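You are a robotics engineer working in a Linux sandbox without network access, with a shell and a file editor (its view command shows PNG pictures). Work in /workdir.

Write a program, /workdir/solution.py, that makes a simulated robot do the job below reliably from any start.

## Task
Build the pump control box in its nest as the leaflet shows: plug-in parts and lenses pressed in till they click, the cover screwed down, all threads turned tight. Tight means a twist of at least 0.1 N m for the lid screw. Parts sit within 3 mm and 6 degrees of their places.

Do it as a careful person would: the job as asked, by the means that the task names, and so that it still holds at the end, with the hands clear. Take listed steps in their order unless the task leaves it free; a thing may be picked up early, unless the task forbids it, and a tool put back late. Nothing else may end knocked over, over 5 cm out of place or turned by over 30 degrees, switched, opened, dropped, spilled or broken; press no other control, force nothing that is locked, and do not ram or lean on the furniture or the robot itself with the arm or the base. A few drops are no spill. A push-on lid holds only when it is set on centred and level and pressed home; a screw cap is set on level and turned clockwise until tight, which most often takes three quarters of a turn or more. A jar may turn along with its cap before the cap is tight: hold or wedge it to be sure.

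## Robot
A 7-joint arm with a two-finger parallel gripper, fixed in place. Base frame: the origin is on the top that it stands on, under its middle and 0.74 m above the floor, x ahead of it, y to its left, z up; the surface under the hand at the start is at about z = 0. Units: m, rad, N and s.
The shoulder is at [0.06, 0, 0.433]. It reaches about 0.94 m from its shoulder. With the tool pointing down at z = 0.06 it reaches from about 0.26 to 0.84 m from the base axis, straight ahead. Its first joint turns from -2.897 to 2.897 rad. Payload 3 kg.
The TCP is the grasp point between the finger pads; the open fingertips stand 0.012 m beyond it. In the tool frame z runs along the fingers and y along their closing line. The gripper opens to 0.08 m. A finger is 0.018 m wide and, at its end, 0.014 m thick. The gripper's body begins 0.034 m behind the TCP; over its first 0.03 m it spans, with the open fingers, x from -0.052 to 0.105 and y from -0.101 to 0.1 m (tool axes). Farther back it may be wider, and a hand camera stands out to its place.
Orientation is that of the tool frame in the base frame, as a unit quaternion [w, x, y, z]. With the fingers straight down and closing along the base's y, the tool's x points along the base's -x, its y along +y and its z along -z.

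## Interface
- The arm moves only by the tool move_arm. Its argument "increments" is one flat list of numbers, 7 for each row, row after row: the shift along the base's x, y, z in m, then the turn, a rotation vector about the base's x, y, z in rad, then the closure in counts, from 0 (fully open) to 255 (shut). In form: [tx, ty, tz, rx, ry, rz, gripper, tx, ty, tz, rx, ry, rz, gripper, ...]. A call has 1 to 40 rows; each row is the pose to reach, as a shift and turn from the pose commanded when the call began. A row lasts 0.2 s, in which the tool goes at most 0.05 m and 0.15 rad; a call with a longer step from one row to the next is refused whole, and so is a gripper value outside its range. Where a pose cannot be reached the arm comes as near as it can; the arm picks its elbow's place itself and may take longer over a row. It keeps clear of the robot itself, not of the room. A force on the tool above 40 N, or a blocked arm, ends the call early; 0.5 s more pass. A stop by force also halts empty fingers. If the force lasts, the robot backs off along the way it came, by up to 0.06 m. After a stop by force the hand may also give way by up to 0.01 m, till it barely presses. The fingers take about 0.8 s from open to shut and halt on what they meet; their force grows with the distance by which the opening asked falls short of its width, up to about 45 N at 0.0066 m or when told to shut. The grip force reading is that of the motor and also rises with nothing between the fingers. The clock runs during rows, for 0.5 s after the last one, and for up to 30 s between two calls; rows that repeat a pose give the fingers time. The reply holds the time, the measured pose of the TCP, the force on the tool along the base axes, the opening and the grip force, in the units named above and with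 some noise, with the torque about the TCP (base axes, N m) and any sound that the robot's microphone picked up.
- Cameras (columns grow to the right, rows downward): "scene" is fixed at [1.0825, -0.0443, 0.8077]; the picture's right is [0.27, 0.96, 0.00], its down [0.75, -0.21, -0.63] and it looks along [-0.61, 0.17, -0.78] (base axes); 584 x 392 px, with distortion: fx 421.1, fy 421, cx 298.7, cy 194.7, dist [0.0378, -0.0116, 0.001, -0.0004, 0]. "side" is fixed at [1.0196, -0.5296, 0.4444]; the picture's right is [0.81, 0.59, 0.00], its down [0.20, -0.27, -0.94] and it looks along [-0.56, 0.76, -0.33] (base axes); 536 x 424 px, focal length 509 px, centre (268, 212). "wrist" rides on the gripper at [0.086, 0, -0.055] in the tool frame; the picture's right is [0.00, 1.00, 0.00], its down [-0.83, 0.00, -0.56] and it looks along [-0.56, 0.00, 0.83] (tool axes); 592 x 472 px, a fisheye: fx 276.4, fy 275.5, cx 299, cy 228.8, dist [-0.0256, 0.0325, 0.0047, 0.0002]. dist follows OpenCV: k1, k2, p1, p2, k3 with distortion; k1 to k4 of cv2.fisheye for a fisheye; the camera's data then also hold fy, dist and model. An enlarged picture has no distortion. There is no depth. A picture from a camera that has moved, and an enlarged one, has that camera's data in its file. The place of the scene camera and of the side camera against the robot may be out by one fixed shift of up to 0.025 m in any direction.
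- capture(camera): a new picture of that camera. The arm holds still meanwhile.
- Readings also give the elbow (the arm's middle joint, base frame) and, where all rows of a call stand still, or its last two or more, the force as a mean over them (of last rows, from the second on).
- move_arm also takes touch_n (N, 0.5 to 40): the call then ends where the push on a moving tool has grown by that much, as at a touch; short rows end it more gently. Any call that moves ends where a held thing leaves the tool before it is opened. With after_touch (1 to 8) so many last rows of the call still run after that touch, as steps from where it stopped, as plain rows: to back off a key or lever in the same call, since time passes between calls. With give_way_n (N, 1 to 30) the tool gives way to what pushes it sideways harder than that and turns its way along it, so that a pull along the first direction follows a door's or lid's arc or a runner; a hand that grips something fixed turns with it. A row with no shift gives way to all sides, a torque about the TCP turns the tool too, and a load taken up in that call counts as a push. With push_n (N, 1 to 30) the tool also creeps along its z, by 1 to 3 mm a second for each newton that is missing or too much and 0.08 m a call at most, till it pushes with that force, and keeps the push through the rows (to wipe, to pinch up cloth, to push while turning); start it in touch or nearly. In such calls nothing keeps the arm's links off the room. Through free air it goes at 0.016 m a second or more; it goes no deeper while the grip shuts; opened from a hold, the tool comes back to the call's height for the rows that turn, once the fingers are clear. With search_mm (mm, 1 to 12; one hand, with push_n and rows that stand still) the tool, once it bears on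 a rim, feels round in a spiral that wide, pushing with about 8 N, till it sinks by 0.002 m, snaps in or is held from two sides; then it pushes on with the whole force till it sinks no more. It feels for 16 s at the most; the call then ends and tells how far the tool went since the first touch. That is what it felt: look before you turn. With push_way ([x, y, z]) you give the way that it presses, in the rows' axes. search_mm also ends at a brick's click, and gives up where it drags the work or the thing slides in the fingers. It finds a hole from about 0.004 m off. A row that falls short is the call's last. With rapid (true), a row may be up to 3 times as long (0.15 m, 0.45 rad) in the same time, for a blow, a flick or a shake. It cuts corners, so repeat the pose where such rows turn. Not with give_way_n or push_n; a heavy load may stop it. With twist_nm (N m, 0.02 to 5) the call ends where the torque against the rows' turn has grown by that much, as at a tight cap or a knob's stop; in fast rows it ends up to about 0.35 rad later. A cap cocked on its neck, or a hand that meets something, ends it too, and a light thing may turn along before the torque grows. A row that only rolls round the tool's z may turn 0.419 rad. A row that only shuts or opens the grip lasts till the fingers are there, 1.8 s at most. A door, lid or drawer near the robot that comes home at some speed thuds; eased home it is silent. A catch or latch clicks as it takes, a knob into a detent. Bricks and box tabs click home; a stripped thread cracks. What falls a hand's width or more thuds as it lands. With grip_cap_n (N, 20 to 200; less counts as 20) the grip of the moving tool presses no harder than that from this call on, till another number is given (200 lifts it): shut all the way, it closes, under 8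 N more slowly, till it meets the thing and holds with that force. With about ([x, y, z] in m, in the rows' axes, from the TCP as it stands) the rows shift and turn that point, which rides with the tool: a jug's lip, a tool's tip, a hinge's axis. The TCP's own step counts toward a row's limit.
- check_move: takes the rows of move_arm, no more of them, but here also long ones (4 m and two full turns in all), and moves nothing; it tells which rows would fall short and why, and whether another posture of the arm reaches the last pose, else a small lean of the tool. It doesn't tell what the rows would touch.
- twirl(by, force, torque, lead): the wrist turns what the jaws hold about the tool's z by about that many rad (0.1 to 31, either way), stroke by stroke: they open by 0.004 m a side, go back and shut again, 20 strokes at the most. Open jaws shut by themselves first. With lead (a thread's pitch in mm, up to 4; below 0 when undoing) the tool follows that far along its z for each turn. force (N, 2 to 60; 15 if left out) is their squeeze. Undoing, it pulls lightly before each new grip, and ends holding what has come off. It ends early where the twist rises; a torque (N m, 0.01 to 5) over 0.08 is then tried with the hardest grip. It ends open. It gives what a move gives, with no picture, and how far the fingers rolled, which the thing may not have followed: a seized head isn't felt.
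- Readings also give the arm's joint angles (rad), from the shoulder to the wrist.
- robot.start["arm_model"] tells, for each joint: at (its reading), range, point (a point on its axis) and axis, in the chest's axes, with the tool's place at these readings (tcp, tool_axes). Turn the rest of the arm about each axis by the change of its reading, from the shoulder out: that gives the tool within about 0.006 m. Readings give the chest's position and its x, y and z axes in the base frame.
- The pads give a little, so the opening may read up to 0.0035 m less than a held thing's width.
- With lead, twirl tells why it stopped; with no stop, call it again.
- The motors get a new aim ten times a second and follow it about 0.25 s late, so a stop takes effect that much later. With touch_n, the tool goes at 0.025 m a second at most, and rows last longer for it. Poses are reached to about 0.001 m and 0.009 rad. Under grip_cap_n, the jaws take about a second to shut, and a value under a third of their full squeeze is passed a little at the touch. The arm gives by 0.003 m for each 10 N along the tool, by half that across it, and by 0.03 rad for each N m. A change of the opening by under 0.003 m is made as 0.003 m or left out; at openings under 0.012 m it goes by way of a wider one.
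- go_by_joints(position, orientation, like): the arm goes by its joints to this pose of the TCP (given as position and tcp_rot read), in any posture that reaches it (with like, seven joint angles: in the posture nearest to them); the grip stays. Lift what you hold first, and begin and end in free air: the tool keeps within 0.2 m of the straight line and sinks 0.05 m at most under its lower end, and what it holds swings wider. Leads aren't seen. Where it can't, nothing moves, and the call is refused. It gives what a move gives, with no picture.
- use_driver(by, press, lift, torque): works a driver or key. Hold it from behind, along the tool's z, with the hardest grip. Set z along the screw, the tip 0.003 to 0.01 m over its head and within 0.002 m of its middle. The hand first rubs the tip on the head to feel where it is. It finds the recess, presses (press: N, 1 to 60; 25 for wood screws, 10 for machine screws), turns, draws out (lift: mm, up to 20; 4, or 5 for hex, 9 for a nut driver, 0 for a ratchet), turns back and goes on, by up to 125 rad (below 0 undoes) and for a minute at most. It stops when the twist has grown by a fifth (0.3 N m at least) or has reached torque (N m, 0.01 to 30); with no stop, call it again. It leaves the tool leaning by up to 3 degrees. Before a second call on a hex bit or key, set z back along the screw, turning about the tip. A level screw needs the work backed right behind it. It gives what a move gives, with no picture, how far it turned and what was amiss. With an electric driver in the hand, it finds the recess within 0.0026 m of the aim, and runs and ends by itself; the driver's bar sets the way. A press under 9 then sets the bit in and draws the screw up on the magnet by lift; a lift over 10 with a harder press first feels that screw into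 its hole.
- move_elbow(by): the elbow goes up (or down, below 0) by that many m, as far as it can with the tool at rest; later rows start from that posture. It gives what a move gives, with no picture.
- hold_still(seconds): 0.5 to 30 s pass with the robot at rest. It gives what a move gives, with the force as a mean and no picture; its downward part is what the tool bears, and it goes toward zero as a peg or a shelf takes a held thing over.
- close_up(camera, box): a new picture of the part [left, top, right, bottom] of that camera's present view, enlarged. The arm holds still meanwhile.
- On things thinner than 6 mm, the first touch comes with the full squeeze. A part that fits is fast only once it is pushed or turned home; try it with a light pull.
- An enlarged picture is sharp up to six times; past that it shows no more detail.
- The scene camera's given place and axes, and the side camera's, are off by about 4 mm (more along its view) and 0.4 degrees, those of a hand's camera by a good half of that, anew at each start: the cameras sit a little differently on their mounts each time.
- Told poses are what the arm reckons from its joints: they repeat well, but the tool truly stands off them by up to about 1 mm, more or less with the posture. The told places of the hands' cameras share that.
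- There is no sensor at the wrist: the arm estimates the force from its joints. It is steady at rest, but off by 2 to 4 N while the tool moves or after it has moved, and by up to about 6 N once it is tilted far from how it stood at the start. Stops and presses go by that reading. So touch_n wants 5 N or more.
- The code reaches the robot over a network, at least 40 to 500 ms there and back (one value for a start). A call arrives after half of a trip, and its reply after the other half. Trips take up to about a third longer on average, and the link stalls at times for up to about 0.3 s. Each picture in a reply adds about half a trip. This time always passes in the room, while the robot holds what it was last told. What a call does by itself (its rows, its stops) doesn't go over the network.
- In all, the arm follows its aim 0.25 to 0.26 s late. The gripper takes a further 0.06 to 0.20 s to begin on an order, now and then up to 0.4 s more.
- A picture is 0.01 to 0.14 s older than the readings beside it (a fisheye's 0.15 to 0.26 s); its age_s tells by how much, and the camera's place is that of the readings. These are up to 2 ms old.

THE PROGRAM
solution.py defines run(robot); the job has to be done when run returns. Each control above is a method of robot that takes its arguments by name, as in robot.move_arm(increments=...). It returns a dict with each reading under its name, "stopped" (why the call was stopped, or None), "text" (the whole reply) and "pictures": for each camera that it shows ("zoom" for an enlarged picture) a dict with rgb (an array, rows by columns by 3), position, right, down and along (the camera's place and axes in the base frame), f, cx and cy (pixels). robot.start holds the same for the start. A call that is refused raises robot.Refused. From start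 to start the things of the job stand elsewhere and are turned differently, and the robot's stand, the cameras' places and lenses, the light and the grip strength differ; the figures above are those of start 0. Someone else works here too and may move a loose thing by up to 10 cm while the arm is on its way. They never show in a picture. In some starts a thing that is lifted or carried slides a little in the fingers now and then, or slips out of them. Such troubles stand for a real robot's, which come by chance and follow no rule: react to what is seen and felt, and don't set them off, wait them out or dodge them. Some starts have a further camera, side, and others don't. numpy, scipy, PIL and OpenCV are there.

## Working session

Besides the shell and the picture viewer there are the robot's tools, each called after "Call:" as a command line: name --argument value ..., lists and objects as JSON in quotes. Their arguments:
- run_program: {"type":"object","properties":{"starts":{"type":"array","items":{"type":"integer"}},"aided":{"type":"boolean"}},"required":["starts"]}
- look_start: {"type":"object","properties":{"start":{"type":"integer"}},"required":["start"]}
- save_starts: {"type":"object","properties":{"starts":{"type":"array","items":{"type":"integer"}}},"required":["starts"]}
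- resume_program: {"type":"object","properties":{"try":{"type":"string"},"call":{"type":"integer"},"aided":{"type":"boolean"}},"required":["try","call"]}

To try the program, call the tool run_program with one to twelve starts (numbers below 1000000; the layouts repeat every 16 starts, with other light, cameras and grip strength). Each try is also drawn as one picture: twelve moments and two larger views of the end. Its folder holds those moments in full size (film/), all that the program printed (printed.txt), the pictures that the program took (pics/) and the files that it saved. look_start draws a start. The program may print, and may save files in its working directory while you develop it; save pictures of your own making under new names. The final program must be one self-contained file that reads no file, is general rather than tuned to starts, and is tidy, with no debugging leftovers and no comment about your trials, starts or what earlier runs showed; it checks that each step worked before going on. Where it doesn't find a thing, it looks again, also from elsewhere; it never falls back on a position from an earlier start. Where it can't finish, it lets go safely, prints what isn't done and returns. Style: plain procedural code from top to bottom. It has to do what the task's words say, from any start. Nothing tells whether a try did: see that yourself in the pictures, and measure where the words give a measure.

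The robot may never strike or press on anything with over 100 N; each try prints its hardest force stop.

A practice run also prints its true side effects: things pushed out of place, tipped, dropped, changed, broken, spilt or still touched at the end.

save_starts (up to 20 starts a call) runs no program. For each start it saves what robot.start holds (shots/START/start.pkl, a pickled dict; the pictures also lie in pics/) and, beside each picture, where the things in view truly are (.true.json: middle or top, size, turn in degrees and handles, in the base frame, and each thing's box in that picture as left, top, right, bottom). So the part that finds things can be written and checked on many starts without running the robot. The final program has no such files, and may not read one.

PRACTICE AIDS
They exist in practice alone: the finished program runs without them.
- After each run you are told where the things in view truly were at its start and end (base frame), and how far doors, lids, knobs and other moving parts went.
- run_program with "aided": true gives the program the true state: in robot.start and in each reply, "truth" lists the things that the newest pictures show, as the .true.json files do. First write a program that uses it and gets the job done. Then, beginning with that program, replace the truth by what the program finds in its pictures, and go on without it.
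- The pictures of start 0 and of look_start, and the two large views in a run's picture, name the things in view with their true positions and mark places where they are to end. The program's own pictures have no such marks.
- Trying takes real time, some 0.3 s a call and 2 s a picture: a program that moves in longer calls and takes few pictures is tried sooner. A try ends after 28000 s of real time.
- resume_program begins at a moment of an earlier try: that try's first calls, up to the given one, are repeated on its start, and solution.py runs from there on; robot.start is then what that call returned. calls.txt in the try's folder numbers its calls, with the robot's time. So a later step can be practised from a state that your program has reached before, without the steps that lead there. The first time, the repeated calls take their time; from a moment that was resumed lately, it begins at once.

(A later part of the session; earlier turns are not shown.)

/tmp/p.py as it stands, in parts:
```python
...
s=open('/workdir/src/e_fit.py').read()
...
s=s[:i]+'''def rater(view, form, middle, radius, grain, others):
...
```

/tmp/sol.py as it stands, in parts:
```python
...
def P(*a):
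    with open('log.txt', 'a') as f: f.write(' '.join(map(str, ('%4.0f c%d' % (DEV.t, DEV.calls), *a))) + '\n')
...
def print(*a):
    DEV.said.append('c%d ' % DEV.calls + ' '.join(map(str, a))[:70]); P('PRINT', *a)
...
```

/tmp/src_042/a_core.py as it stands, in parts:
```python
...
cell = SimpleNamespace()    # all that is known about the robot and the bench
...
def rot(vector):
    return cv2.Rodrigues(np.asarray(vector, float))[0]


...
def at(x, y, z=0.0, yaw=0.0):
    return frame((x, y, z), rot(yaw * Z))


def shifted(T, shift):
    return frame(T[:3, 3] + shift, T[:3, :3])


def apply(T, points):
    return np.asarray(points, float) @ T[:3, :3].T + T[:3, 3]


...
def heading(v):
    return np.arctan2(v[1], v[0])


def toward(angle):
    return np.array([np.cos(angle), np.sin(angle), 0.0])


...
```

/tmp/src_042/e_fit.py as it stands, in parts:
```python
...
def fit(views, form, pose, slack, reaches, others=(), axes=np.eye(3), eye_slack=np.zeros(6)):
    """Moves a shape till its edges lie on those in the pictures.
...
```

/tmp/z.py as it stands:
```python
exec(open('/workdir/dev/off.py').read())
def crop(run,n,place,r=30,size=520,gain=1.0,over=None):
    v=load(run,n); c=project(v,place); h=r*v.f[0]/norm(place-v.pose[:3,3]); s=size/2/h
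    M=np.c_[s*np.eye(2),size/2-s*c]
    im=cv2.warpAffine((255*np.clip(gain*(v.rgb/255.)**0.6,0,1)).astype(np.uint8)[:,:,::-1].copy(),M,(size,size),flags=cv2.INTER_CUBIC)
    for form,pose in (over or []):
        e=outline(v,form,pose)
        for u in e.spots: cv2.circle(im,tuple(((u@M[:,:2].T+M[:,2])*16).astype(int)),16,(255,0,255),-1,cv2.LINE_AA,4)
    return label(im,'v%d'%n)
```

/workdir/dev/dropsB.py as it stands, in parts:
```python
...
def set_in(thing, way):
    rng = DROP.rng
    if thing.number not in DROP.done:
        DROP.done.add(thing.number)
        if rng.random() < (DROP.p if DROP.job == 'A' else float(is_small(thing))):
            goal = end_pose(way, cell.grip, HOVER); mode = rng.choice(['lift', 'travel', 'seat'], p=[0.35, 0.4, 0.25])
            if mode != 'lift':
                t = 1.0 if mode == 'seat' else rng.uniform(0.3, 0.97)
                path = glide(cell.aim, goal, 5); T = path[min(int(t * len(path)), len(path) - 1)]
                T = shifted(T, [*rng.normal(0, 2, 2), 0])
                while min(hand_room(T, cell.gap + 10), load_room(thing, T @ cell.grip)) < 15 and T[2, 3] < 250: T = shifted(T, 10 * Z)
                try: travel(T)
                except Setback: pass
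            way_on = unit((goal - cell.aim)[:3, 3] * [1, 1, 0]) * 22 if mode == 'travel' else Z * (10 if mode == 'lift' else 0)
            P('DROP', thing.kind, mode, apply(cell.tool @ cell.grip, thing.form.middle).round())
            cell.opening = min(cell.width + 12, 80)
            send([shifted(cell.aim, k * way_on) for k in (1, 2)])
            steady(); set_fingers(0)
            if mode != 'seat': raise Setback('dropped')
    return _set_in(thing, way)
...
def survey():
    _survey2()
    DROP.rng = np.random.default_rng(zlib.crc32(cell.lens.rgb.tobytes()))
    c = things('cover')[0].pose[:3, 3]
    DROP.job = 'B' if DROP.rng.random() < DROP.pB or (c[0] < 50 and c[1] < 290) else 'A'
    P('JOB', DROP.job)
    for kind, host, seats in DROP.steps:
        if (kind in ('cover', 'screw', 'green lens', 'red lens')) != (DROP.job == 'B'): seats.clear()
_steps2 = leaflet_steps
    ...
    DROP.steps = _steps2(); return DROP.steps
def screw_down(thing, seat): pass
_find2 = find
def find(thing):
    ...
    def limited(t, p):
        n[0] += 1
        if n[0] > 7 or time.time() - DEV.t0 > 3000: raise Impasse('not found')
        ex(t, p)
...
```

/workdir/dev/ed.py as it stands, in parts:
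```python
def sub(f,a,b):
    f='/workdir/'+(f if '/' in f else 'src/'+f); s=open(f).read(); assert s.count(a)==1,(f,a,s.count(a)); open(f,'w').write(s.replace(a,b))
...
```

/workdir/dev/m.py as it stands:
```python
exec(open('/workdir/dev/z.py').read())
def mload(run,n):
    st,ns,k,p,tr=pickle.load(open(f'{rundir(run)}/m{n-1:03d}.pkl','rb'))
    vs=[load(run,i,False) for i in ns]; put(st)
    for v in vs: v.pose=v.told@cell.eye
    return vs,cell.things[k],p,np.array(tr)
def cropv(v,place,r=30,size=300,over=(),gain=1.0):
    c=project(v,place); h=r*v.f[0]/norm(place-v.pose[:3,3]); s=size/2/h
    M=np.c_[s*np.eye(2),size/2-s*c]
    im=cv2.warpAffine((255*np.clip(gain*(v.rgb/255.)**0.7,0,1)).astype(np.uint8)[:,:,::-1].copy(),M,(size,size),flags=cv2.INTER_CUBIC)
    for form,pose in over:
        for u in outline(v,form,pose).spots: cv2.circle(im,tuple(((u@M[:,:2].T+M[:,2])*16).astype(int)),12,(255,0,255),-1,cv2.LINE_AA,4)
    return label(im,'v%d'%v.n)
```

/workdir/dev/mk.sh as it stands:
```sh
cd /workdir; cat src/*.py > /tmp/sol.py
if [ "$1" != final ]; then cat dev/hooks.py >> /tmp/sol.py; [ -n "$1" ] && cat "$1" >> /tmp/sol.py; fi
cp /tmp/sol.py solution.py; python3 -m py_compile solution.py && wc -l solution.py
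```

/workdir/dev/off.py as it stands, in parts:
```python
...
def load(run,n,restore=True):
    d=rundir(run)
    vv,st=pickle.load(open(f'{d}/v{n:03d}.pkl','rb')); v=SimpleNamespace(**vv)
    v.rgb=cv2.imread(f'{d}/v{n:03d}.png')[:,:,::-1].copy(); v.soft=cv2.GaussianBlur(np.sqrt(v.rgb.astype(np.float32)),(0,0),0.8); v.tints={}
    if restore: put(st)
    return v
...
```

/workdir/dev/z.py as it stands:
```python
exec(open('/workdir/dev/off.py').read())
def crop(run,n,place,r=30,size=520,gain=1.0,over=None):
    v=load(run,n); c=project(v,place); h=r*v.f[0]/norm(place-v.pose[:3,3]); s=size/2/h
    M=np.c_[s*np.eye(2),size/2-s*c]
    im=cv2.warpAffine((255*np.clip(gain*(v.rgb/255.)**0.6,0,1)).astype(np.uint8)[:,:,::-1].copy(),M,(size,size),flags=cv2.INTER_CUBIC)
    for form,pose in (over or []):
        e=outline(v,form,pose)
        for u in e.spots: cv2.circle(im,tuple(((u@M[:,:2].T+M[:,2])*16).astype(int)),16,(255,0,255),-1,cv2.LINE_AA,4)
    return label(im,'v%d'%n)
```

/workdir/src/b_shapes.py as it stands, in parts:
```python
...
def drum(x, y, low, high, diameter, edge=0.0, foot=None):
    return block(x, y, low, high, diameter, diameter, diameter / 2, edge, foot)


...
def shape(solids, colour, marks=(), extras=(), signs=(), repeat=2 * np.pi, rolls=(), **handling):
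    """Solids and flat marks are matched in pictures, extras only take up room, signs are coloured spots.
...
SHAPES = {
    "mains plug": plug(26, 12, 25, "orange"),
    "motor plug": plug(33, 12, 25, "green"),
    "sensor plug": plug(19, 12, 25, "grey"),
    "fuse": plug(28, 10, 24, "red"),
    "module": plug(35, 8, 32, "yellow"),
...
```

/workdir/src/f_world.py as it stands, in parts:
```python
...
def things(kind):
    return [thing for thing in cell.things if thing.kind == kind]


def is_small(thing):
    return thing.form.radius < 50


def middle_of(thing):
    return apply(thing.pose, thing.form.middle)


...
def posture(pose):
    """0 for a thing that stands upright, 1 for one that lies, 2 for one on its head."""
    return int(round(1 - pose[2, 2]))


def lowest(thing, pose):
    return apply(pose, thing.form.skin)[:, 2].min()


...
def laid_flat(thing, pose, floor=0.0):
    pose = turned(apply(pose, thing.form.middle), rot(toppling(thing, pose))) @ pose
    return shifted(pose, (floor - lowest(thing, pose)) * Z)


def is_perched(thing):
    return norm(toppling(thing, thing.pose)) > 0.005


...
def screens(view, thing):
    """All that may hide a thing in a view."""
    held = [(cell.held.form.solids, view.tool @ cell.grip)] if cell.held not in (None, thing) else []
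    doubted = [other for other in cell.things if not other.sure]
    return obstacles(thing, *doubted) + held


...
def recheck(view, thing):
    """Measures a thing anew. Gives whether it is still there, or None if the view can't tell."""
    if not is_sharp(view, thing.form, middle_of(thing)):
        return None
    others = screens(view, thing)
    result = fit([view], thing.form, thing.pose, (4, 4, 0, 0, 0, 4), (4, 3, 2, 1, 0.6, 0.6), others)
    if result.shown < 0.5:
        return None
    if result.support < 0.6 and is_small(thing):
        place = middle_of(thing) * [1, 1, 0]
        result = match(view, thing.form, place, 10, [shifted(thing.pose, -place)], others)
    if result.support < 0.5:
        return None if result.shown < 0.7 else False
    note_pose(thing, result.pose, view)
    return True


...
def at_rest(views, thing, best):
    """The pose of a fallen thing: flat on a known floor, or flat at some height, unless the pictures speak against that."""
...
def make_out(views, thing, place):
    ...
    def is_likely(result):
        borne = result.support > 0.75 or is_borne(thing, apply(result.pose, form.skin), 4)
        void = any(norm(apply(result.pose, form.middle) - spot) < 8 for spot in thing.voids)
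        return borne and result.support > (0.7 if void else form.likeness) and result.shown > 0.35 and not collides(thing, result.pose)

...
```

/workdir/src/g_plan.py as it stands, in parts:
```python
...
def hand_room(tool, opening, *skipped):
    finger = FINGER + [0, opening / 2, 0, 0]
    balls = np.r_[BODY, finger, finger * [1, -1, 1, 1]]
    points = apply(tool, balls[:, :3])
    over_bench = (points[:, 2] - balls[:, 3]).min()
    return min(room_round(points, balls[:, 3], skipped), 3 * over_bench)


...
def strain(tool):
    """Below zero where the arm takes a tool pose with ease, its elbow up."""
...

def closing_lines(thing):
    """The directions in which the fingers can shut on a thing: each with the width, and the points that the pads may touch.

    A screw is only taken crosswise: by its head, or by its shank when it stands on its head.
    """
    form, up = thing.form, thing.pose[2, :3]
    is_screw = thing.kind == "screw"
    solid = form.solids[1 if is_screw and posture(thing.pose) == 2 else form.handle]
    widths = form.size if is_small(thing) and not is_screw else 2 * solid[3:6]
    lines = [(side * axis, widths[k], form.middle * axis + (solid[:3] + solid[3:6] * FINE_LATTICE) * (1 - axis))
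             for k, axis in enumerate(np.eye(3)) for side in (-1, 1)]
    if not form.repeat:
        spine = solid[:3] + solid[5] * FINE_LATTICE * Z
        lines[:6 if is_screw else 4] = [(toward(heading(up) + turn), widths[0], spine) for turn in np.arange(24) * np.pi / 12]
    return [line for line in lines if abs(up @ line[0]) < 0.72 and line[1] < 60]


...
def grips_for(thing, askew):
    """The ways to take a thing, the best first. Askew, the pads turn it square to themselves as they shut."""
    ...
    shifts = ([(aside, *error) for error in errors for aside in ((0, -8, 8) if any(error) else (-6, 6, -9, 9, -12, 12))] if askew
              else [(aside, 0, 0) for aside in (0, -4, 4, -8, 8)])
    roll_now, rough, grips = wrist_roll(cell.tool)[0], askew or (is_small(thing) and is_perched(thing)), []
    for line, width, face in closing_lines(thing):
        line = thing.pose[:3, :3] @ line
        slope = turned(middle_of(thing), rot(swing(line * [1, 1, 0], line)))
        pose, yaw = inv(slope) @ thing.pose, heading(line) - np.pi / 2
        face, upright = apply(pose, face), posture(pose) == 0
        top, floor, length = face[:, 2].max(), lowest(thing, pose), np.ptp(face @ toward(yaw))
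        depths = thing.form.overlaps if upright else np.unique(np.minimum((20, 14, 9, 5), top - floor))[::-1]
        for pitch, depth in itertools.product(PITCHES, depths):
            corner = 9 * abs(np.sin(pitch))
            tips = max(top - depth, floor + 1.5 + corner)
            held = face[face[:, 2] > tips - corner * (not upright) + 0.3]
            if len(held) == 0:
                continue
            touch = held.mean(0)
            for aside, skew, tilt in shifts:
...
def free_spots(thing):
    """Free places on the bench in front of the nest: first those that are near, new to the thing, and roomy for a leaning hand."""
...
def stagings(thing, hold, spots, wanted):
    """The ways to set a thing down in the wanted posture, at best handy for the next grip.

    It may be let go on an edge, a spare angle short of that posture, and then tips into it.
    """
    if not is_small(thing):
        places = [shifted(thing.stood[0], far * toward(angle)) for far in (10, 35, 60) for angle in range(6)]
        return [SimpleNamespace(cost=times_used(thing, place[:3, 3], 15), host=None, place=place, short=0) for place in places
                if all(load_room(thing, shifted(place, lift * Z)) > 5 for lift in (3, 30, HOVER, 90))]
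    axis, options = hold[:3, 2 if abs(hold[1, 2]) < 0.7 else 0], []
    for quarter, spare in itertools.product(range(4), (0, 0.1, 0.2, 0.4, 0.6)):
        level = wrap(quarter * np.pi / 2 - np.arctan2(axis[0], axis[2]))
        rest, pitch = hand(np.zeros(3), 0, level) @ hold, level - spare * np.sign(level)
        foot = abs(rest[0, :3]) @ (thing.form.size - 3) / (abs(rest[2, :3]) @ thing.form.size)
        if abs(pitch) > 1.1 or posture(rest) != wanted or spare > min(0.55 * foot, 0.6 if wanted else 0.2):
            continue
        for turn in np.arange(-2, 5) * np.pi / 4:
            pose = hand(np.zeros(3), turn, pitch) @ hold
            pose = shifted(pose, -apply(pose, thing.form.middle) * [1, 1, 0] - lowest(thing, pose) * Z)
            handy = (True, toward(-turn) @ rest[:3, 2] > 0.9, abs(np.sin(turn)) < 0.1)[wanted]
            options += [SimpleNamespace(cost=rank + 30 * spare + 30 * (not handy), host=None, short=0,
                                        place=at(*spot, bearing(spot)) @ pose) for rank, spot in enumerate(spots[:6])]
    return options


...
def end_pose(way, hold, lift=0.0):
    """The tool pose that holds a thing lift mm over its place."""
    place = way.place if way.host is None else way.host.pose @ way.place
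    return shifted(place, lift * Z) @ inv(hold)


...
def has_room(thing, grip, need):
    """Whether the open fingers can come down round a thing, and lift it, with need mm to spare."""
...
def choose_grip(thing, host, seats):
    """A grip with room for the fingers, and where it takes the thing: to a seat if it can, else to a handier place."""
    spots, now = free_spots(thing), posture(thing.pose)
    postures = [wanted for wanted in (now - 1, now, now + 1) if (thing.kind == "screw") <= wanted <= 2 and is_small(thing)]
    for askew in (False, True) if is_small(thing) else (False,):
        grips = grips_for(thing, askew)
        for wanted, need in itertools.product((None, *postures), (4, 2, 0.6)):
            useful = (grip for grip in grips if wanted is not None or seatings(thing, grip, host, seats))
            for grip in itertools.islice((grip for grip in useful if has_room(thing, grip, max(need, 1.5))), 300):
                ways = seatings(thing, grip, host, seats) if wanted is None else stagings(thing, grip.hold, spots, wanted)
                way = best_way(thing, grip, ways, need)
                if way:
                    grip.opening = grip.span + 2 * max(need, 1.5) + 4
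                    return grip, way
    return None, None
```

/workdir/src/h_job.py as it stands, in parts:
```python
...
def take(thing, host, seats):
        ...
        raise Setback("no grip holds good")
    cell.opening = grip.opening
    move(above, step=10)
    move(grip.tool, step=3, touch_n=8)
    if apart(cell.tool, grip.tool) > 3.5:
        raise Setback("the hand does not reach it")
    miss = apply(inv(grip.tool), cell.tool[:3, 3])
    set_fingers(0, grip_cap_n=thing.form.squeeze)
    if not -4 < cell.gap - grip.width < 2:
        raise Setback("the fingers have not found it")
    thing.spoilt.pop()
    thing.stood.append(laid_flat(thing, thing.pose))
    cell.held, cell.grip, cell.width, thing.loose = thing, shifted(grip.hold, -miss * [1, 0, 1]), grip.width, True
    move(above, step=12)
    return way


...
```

View /workdir/pics/m.png

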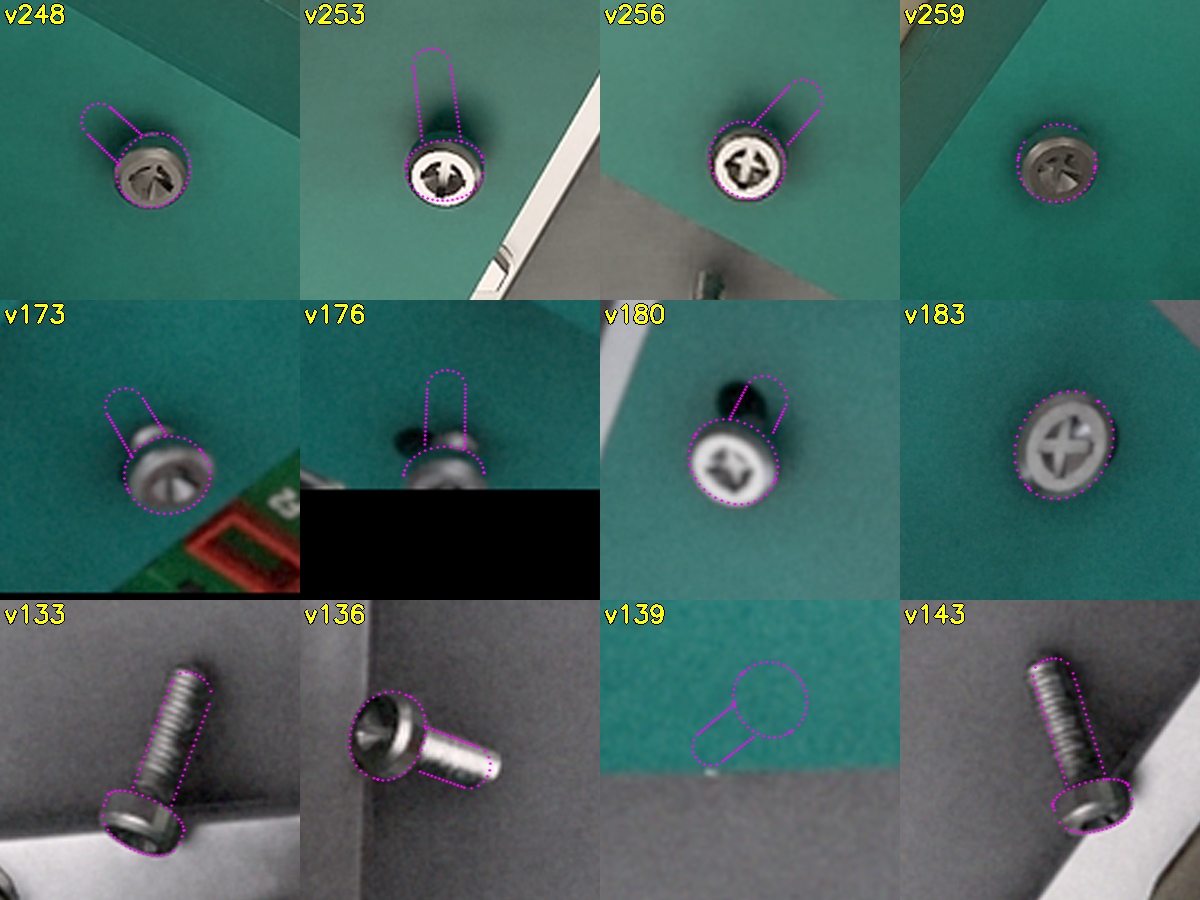

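```bash
cd /workdir; cat > /tmp/e5.py <<'EOF'
exec(open('/workdir/dev/ed.py').read())
sub('f_world.py', '''        void = any(norm(apply(result.pose, form.middle) - spot) < 8 for spot in thing.voids)
        return borne and result.support > (0.7 if void else form.likeness) and''', '''        voids = sum(norm(apply(result.pose, form.middle) - spot) < 8 for spot in thing.voids)
        return borne and result.support > min(form.likeness + 0.08 * voids, 0.72) and''')
sub('f_world.py', '''    if result.support < 0.5:
        return None if''', '''    if result.support < thing.form.likeness - 0.05:
        return None if''')
sub('h_job.py', '''    if not -4 < cell.gap - grip.width < 2:
        raise''', '''    if cell.gap < 1:
        thing.voids.append(middle_of(thing))
    if not -4 < cell.gap - grip.width < 2:
        raise''')
EOF
python3 /tmp/e5.py; cat > /tmp/sc4.py <<'EOF'
exec(open('/workdir/dev/m.py').read())
import re
new=SHAPES['screw']
old=shape([drum(0, 0, 20, 24, 10.8, edge=0.8), drum(0, 0, 0, 20, 6)], "grey",repeat=0, rolls=[(83, 0, 0), (180, 0, 0)], overlaps=(3.6,), entry=16, push=6, lean=1.1)
R={'seat':[],'strip':[],'grip':[]}
for d in sorted(glob.glob('/workdir/runs/04[02]_*')):
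    run=d[-11:-8].lstrip('0')+'_'+d[-2:]; L=open(d+'/log.txt').read().split('\n'); on=False; last=None
    for l in L:
        if '====' in l: on='screw' in l
        if not on: continue
        if 'choose_grip screw' in l: last=int(re.search(r' c(\d+) ',l)[1])
        what=None
        if 'see_in_seat' in l: what,n='seat',int(re.search(r' v(\d+)',l)[1])
        if 'check_grip' in l: what,n='grip',int(re.search(r' v(\d+)',l)[1])
        if ' take gap' in l: what,n='strip',last-1
        if not what or not os.path.exists(f'{d}/v{n:03d}.pkl'): continue
        v=load(run,n); row=[]
        for f in (old,new):
            if what=='seat':
                c=things('cover')[0]; seat=min((c.pose@at(x,0,26) for x in (-86,86)),key=lambda s:norm(s[:3,3]-v.tool[:3,3]))
                t=min(things('screw'),key=lambda t:norm(t.pose[:3,3]-seat[:3,3]))
                r=max((fit([v],f,shifted(seat,lift*Z),(0.3,0.3,3,0.2,0.2,0.2),(2,1.5,1,0.6,0.6),screens(v,t)) for lift in (0,4,8)),key=lambda r:r.support); row+=[r.support,*(r.pose-seat)[:3,3]]
            if what=='strip':
                t=min(things('screw'),key=lambda t:norm(t.pose[:3,3]-v.tool[:3,3]))
                r=fit([v],f,t.pose,(4,4,0,0,0,4),(4,3,2,1,0.6,0.6),screens(v,t)); row+=[r.support,*(inv(cell.base.pose)@r.pose)[:3,3]]
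            if what=='grip':
                m=lambda slide,slack: fit([v],f,shifted(v.tool@cell.grip,-slide*Z),slack,(3,2,1,1,0.6,0.6),axes=rot(heading(v.tool[:3,0])*Z))
                k=m(0,(0.1,0.1,1,0,0,0)); s=max((m(sl,(1,0.3,2,0,0,0)) for sl in (0,3,7)),key=lambda r:r.support)
                row+=[k.support,(k.pose-v.tool@cell.grip)[2,3],s.support,(s.pose-v.tool@cell.grip)[2,3]]
        R[what].append(row)
for k,x in R.items():
    x=np.array(x)
    if k=='strip': x[:,[1,5]]=(x[:,[1,5]]-265+22)%45-22
    print(k,len(x)); print(' mean',x.mean(0)); print(' std ',x.std(0)); print(' min ',x.min(0)); print(' max ',x.max(0))
EOF
python3 /tmp/sc4.py
```

```text
seat 44
 mean [ 0.71  0.02 -0.03 -0.91  0.71  0.05 -0.07  0.37]
 std  [0.07 0.22 0.32 0.75 0.06 0.29 0.35 0.71]
 min  [ 0.58 -0.36 -0.66 -2.44  0.62 -0.42 -0.75 -1.19]
 max  [0.87 0.93 0.62 1.93 0.84 1.02 0.56 2.05]
strip 45
 mean [ 0.79  0.48 35.15  5.61  0.73 -0.29 35.19  5.61]
 std  [ 0.2   1.47  4.93 10.83  0.13  1.44  4.73 10.83]
 min  [ 0.35 -0.99 31.38  3.81  0.36 -1.75 31.5   3.81]
 max  [ 0.95  4.26 66.93 77.42  0.9   4.79 65.74 77.42]
grip 44
 mean [ 0.64  0.1   0.65 -0.52  0.65  0.78  0.71  1.54]
 std  [0.08 0.67 0.08 1.43 0.07 0.66 0.08 1.47]
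 min  [ 0.42 -3.77  0.5  -8.    0.47 -3.02  0.5  -5.63]
 max  [0.78 0.84 0.9  0.91 0.78 1.56 0.9  3.36]
```

```bash
cd /workdir; cat > /tmp/sc5.py <<'EOF'
exec(open('/workdir/dev/m.py').read())
import multiprocessing as mp
cv2.setNumThreads(1)
C=pickle.load(open('/workdir/dev/screws.pkl','rb'))
def desc(r,t):
    if r[0] is None: return 'none'
    return f'yaw {np.degrees(heading(-r[0].tool[:3, 0])):.0f} pitch {np.degrees(np.arcsin(r[0].tool[2, 0])):.0f} side {np.degrees(np.arcsin(r[0].tool[2, 1])):.0f} w {r[0].width:.0f} d {r[0].depth:.0f} open {r[0].opening:.0f} askew {r[0].rough} final {bool(r[1].host)} short {r[1].short} P{posture(t.pose)}>{posture(r[1].place)}'
def one(x):
    c,tr,pose,s=x
    vs,t,p,_=mload(*c); r=fit(vs,t.form,pose,(4,)*6,(1,0.6,0.5),screens(vs[0],t)); t.pose=at_rest(vs,t,r); t.sure=True; t.spoilt=[]
    cover=things('cover')[0]; t0=time.process_time()
    free=[s for s in [at(x,0,26) for x in (-86,86)] if not any(o.done and norm((o.pose-cover.pose@s)[:3,3])<10 for o in things('screw'))]
    g=choose_grip(t,cover,free)
    print(c,middle_of(t).round(),'low %.1f perched %d'%(lowest(t,t.pose),is_perched(t)),desc(g,t),'%.0fs'%(time.process_time()-t0),flush=True)
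with mp.Pool(2) as P: P.map(one,C,1)
EOF
time python3 /tmp/sc5.py
```

```text
('41_72', 136) [432. -81.  79.] low 74.9 perched 0 yaw 27 pitch 20 side 0 w 11 d 6 open 19 askew False final True short 8 P1>0 1s
('41_72', 116) [440. -74.  79.] low 74.2 perched 0 yaw 30 pitch 20 side 0 w 11 d 6 open 18 askew False final True short 8 P1>0 1s
('41_72', 157) [424. -87.  79.] low 74.2 perched 0 yaw 28 pitch 20 side 0 w 11 d 6 open 18 askew False final True short 8 P1>0 1s
('41_72', 191) [418. -94.  79.] low 74.2 perched 0 yaw 59 pitch 20 side 0 w 11 d 6 open 18 askew False final True short 8 P1>0 1s
('41_73', 143) [536. 273.  79.] low 74.3 perched 0 yaw 81 pitch -20 side 0 w 11 d 6 open 18 askew False final True short 8 P1>0 1s
('41_73', 165) [535. 285.  79.] low 74.3 perched 0 yaw 63 pitch -20 side 0 w 11 d 6 open 18 askew False final True short 8 P1>0 1s
('41_73', 187) [540. 293.  79.] low 74.3 perched 0 yaw 62 pitch -20 side 0 w 11 d 6 open 18 askew False final True short 8 P1>0 1s
('41_73', 260) [533. 263.  71.] low 59.4 perched 1 yaw -150 pitch 0 side 0 w 11 d 4 open 23 askew True final False short 0 P0>0 0s
('41_73', 215) [517.  71.   4.] low 0.0 perched 0 yaw 10 pitch 20 side 0 w 11 d 6 open 23 askew False final True short 8 P1>0 1s
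('41_74', 119) [306. 277.   4.] low 0.0 perched 0 none 9s
('41_74', 140) [306. 287.   4.] low 0.0 perched 0 none 8s
('41_75', 184) [365. 262.  73.] low 61.0 perched 1 yaw -58 pitch 0 side 0 w 11 d 4 open 23 askew True final False short 0 P0>0 0s
('41_75', 122) [359. 275.  80.] low 75.1 perched 0 yaw 97 pitch 43 side -15 w 11 d 6 open 23 askew False final True short 8 P1>0 1s
('41_76', 144) [322. 236.   8.] low -0.8 perched 1 none 3s
('41_79', 120) [ 494. -113.   95.] low 90.2 perched 0 yaw -45 pitch 20 side 0 w 11 d 6 open 18 askew False final True short 8 P1>0 2s
('41_79', 141) [ 489. -107.   95.] low 90.2 perched 0 yaw -47 pitch 20 side 0 w 11 d 6 open 18 askew False final True short 8 P1>0 2s
('41_77', 150) [385. 309.  88.] low 76.2 perched 0 yaw 72 pitch -10 side 0 w 6 d 14 open 18 askew False final False short 0 P2>2 9s
('41_81', 119) [460. -51.  79.] low 74.2 perched 0 yaw 24 pitch 20 side 0 w 11 d 6 open 18 askew False final True short 8 P1>0 2s
('41_82', 115) [697. 351.   4.] low 0.0 perched 0 yaw -65 pitch 20 side 0 w 11 d 6 open 23 askew False final True short 8 P1>0 1s
('41_81', 139) [450. -56.  79.] low 74.2 perched 0 yaw 24 pitch 20 side 0 w 11 d 6 open 18 askew False final True short 8 P1>0 2s
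('41_82', 154) [611. 346.   4.] low 0.0 perched 0 none 4s
real	0m29.496s
user	0m54.428s
sys	0m0.432s
```

```bash
cd /workdir; cat > /tmp/sc6.py <<'EOF'
exec(open('/workdir/dev/m.py').read())
C=pickle.load(open('/workdir/dev/screws.pkl','rb'))
c,tr,pose,s=[x for x in C if x[0]==('41_77',150)][0]
vs,t,p,_=mload(*c); r=fit(vs,t.form,pose,(4,)*6,(1,0.6,0.5),screens(vs[0],t)); 
print(r.support, lowest(t,r.pose))
for z,sl in ((lowest(t,r.pose),1),(74.2,0)):
    f=fit(vs,t.form,laid_flat(t,r.pose,z),(4,4,sl,0,0,4),(2,1,0.6,0.6),screens(vs[0],t)); print(z,f.support,lowest(t,f.pose))
t.pose=laid_flat(t,r.pose,74.2); t.sure=True; t.spoilt=[]
G_=grips_for(t,False); print(len(G_)); spots=free_spots(t); print(len(spots)); n=0
for g in G_[:400]:
    if has_room(t,g,2):
        ways=stagings(t,g.hold,spots,1); n+=1
        if n%12==0:
            e=[end_pose(w,g.hold) for w in ways]
            print('pitch %.0f d %.0f'%(np.degrees(np.arcsin(g.tool[2,0])),g.depth),len(ways),[(round(np.degrees(np.arcsin(T[2,0]))),round(strain(T),2),round(hand_room(T,12.5,t),1)) for T in e[::18]])
EOF
python3 /tmp/sc6.py | cut -c1-400 | sed 's/np.float64//g'
```

```text
0.596906482838273 76.06159143281114
76.06159143281114 0.5967223609919372 76.21306428310623
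74.2 0.43982764032780064 74.2
1964
11
pitch -0 d 20 84 [(56, (0.28), (-23.9)), (56, (-0.93), (-34.4)), (56, (1.13), (-23.9)), (-56, (1.13), (-124.6)), (-56, (-0.93), (-124.6))]
pitch 10 d 20 84 [(-57, (0.28), (-139.3)), (-57, (0.61), (-139.3)), (-57, (-0.26), (-139.3)), (-46, (0.92), (-62.9)), (-46, (-0.86), (-62.9))]
pitch 10 d 20 84 [(-57, (0.28), (-139.4)), (-57, (0.61), (-139.4)), (-57, (-0.26), (-139.4)), (-46, (0.92), (-63.0)), (-46, (-0.86), (-63.0))]
pitch 10 d 20 84 [(-57, (0.28), (-139.4)), (-57, (0.61), (-139.4)), (-57, (-0.26), (-139.4)), (-46, (0.92), (-63.0)), (-46, (-0.86), (-63.0))]
pitch -0 d 14 84 [(56, (0.25), (-13.7)), (56, (-0.91), (-33.1)), (56, (1.15), (-13.7)), (-56, (1.15), (-114.4)), (-56, (-0.91), (-114.4))]
pitch -0 d 14 84 [(56, (0.25), (-13.7)), (56, (-0.91), (-33.1)), (56, (1.15), (-13.7)), (-56, (1.15), (-114.4)), (-56, (-0.91), (-114.4))]
pitch -0 d 20 84 [(56, (0.29), (-14.0)), (56, (-0.94), (-30.6)), (56, (1.13), (-14.0)), (-56, (1.14), (-134.4)), (-56, (-0.91), (-134.4))]
pitch -0 d 20 84 [(56, (0.29), (-14.0)), (56, (-0.94), (-30.6)), (56, (1.13), (-14.0)), (-56, (1.14), (-134.5)), (-56, (-0.91), (-134.5))]
pitch 0 d 14 84 [(56, (0.25), (-13.7)), (56, (-0.91), (-33.1)), (56, (1.15), (-13.7)), (-56, (1.15), (-114.4)), (-56, (-0.91), (-114.4))]
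pitch 10 d 14 84 [(-57, (0.25), (-130.6)), (-57, (0.62), (-130.6)), (-57, (-0.26), (-130.6)), (-46, (0.94), (-51.2)), (-46, (-0.89), (-51.2))]
pitch 10 d 14 84 [(-57, (0.25), (-130.6)), (-57, (0.62), (-130.6)), (-57, (-0.26), (-130.6)), (-46, (0.94), (-51.2)), (-46, (-0.89), (-51.2))]
pitch -0 d 9 84 [(56, (0.23), (-5.2)), (56, (-0.9), (-31.3)), (56, (1.16), (-5.2)), (-56, (1.16), (-105.9)), (-56, (-0.9), (-105.9))]
pitch 10 d 20 84 [(-57, (0.29), (-128.3)), (-57, (0.61), (-128.3)), (-57, (-0.26), (-128.3)), (-46, (0.92), (-53.0)), (-46, (-0.86), (-53.0))]
pitch 10 d 20 84 [(-57, (0.28), (-150.4)), (-57, (0.62), (-150.4)), (-57, (-0.26), (-150.4)), (-46, (0.93), (-72.8)), (-46, (-0.87), (-72.8))]
pitch -10 d 20 84 [(57, (0.28), (-46.2)), (57, (-0.88), (-46.2)), (57, (1.16), (-46.2)), (46, (-0.91), (-13.6)), (46, (0.41), (-18.8))]
pitch 10 d 14 84 [(-57, (0.25), (-130.7)), (-57, (0.62), (-130.7)), (-57, (-0.26), (-130.7)), (-46, (0.94), (-51.3)), (-46, (-0.89), (-51.3))]
pitch 10 d 14 84 [(-57, (0.25), (-130.7)), (-57, (0.62), (-130.7)), (-57, (-0.26), (-130.7)), (-46, (0.94), (-51.3)), (-46, (-0.89), (-51.3))]
pitch 10 d 20 84 [(-57, (0.29), (-128.4)), (-57, (0.61), (-128.4)), (-57, (-0.26), (-128.4)), (-46, (0.92), (-53.1)), (-46, (-0.86), (-53.1))]
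pitch -0 d 14 84 [(56, (0.25), (-23.6)), (56, (-0.9), (-36.8)), (56, (1.15), (-23.6)), (-56, (1.14), (-104.4)), (-56, (-0.93), (-104.4))]
pitch -10 d 14 84 [(57, (0.25), (-26.4)), (57, (-0.88), (-39.2)), (57, (1.17), (-26.4)), (46, (-0.91), (-2.8)), (46, (0.42), (-17.9))]
pitch 10 d 14 84 [(-57, (0.25), (-130.6)), (-57, (0.62), (-130.6)), (-57, (-0.26), (-130.6)), (-46, (0.94), (-51.2)), (-46, (-0.89), (-51.2))]
pitch 0 d 14 84 [(56, (0.25), (-23.6)), (56, (-0.9), (-36.8)), (56, (1.15), (-23.6)), (-56, (1.14), (-104.5)), (-56, (-0.93), (-104.5))]
pitch -0 d 14 84 [(56, (0.26), (-3.9)), (56, (-0.93), (-29.3)), (56, (1.14), (-3.9)), (-56, (1.15), (-124.3)), (-56, (-0.9), (-124.3))]
pitch 0 d 14 84 [(56, (0.26), (-3.8)), (56, (-0.93), (-29.3)), (56, (1.14), (-3.8)), (-56, (1.15), (-124.3)), (-56, (-0.9), (-124.3))]
pitch 0 d 14 84 [(56, (0.26), (-3.8)), (56, (-0.93), (-29.3)), (56, (1.14), (-3.8)), (-56, (1.15), (-124.3)), (-56, (-0.9), (-124.3))]
pitch -0 d 14 84 [(56, (0.26), (-3.8)), (56, (-0.93), (-29.3)), (56, (1.14), (-3.8)), (-56, (1.15), (-124.2)), (-56, (-0.9), (-124.2))]
```

```bash
cd /workdir; cat > /tmp/e6.py <<'EOF'
exec(open('/workdir/dev/ed.py').read())
sub('g_plan.py', '''    is_screw = thing.kind == "screw"
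    solid = form.solids[1 if is_screw and posture(thing.pose) == 2 else form.handle]
''', '''    is_screw = thing.kind == "screw"
    solid = form.solids[1 if shank_up(thing) else form.handle]
''')
sub('g_plan.py', '''def closing_lines(thing):''', '''def shank_up(thing):
    return thing.kind == "screw" and posture(thing.pose) == 2


def closing_lines(thing):''')
sub('g_plan.py', '''        top, floor, length = face[:, 2].max(), lowest(thing, pose), np.ptp(face @ toward(yaw))
''', '''        top, length = face[:, 2].max(), np.ptp(face @ toward(yaw))
        floor = face[:, 2].min() if shank_up(thing) else lowest(thing, pose)
''')
sub('g_plan.py', '''itertools.product(range(4), (0, 0.1, 0.2, 0.4, 0.6)):''', '''itertools.product(range(4), (0, 0.1, 0.2, 0.4, 0.6, 0.9)):''')
sub('g_plan.py', '''spare > min(0.55 * foot, 0.6 if wanted else 0.2):''', '''spare > min(0.55 * foot, most_spare):''')
sub('g_plan.py', '''    axis, options = hold[:3, 2 if abs(hold[1, 2]) < 0.7 else 0], []
''', '''    axis, options = hold[:3, 2 if abs(hold[1, 2]) < 0.7 else 0], []
    most_spare = 0.9 if thing.kind == "screw" else 0.6 if wanted else 0.2
''')
sub('g_plan.py', '''    postures = [wanted for wanted in (now - 1, now, now + 1) if (thing.kind == "screw") <= wanted <= 2 and is_small(thing)]
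''', '''    postures = [1] if thing.kind == "screw" else [wanted for wanted in (now - 1, now, now + 1) if 0 <= wanted <= 2 and is_small(thing)]
''')
EOF
python3 /tmp/e6.py; python3 /tmp/sc5.py | grep "41_77\|P0>\|none"; sed -i 's/^def screw_down(thing, seat): pass$//' dev/dropsB.py; cat dev/drops.py | head -5 >/dev/null; grep -n "float(is_small(thing))" dev/dropsB.py
```

```text
('41_73', 260) [533. 263.  71.] low 59.4 perched 1 yaw -150 pitch 0 side 0 w 11 d 4 open 23 askew True final False short 0 P0>0 0s
('41_74', 119) [306. 277.   4.] low 0.0 perched 0 none 9s
('41_74', 140) [306. 287.   4.] low 0.0 perched 0 none 9s
('41_75', 184) [365. 262.  73.] low 61.0 perched 1 yaw -58 pitch 0 side 0 w 11 d 4 open 23 askew True final False short 0 P0>0 0s
('41_77', 150) [385. 309.  88.] low 76.2 perched 0 yaw 72 pitch 0 side 0 w 6 d 20 open 18 askew False final False short 0 P2>2 1s
('41_76', 144) [322. 236.   8.] low -0.8 perched 1 none 3s
('41_82', 154) [611. 346.   4.] low 0.0 perched 0 none 4s
10:        if rng.random() < (DROP.p if DROP.job == 'A' else float(is_small(thing))):
```

```bash
cd /workdir; cp dev/dropsB.py dev/dropsS.py; sed -i "s/('cover', 'screw', 'green lens', 'red lens')/('cover', 'screw')/; s/p=\[0.35, 0.4, 0.25\]/p=[0.25, 0.6, 0.15]/; s/DEV.t0 > 3000/DEV.t0 > 2500/" dev/dropsS.py; sh dev/mk.sh dev/dropsS.py
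```

```text
1985 solution.py
```

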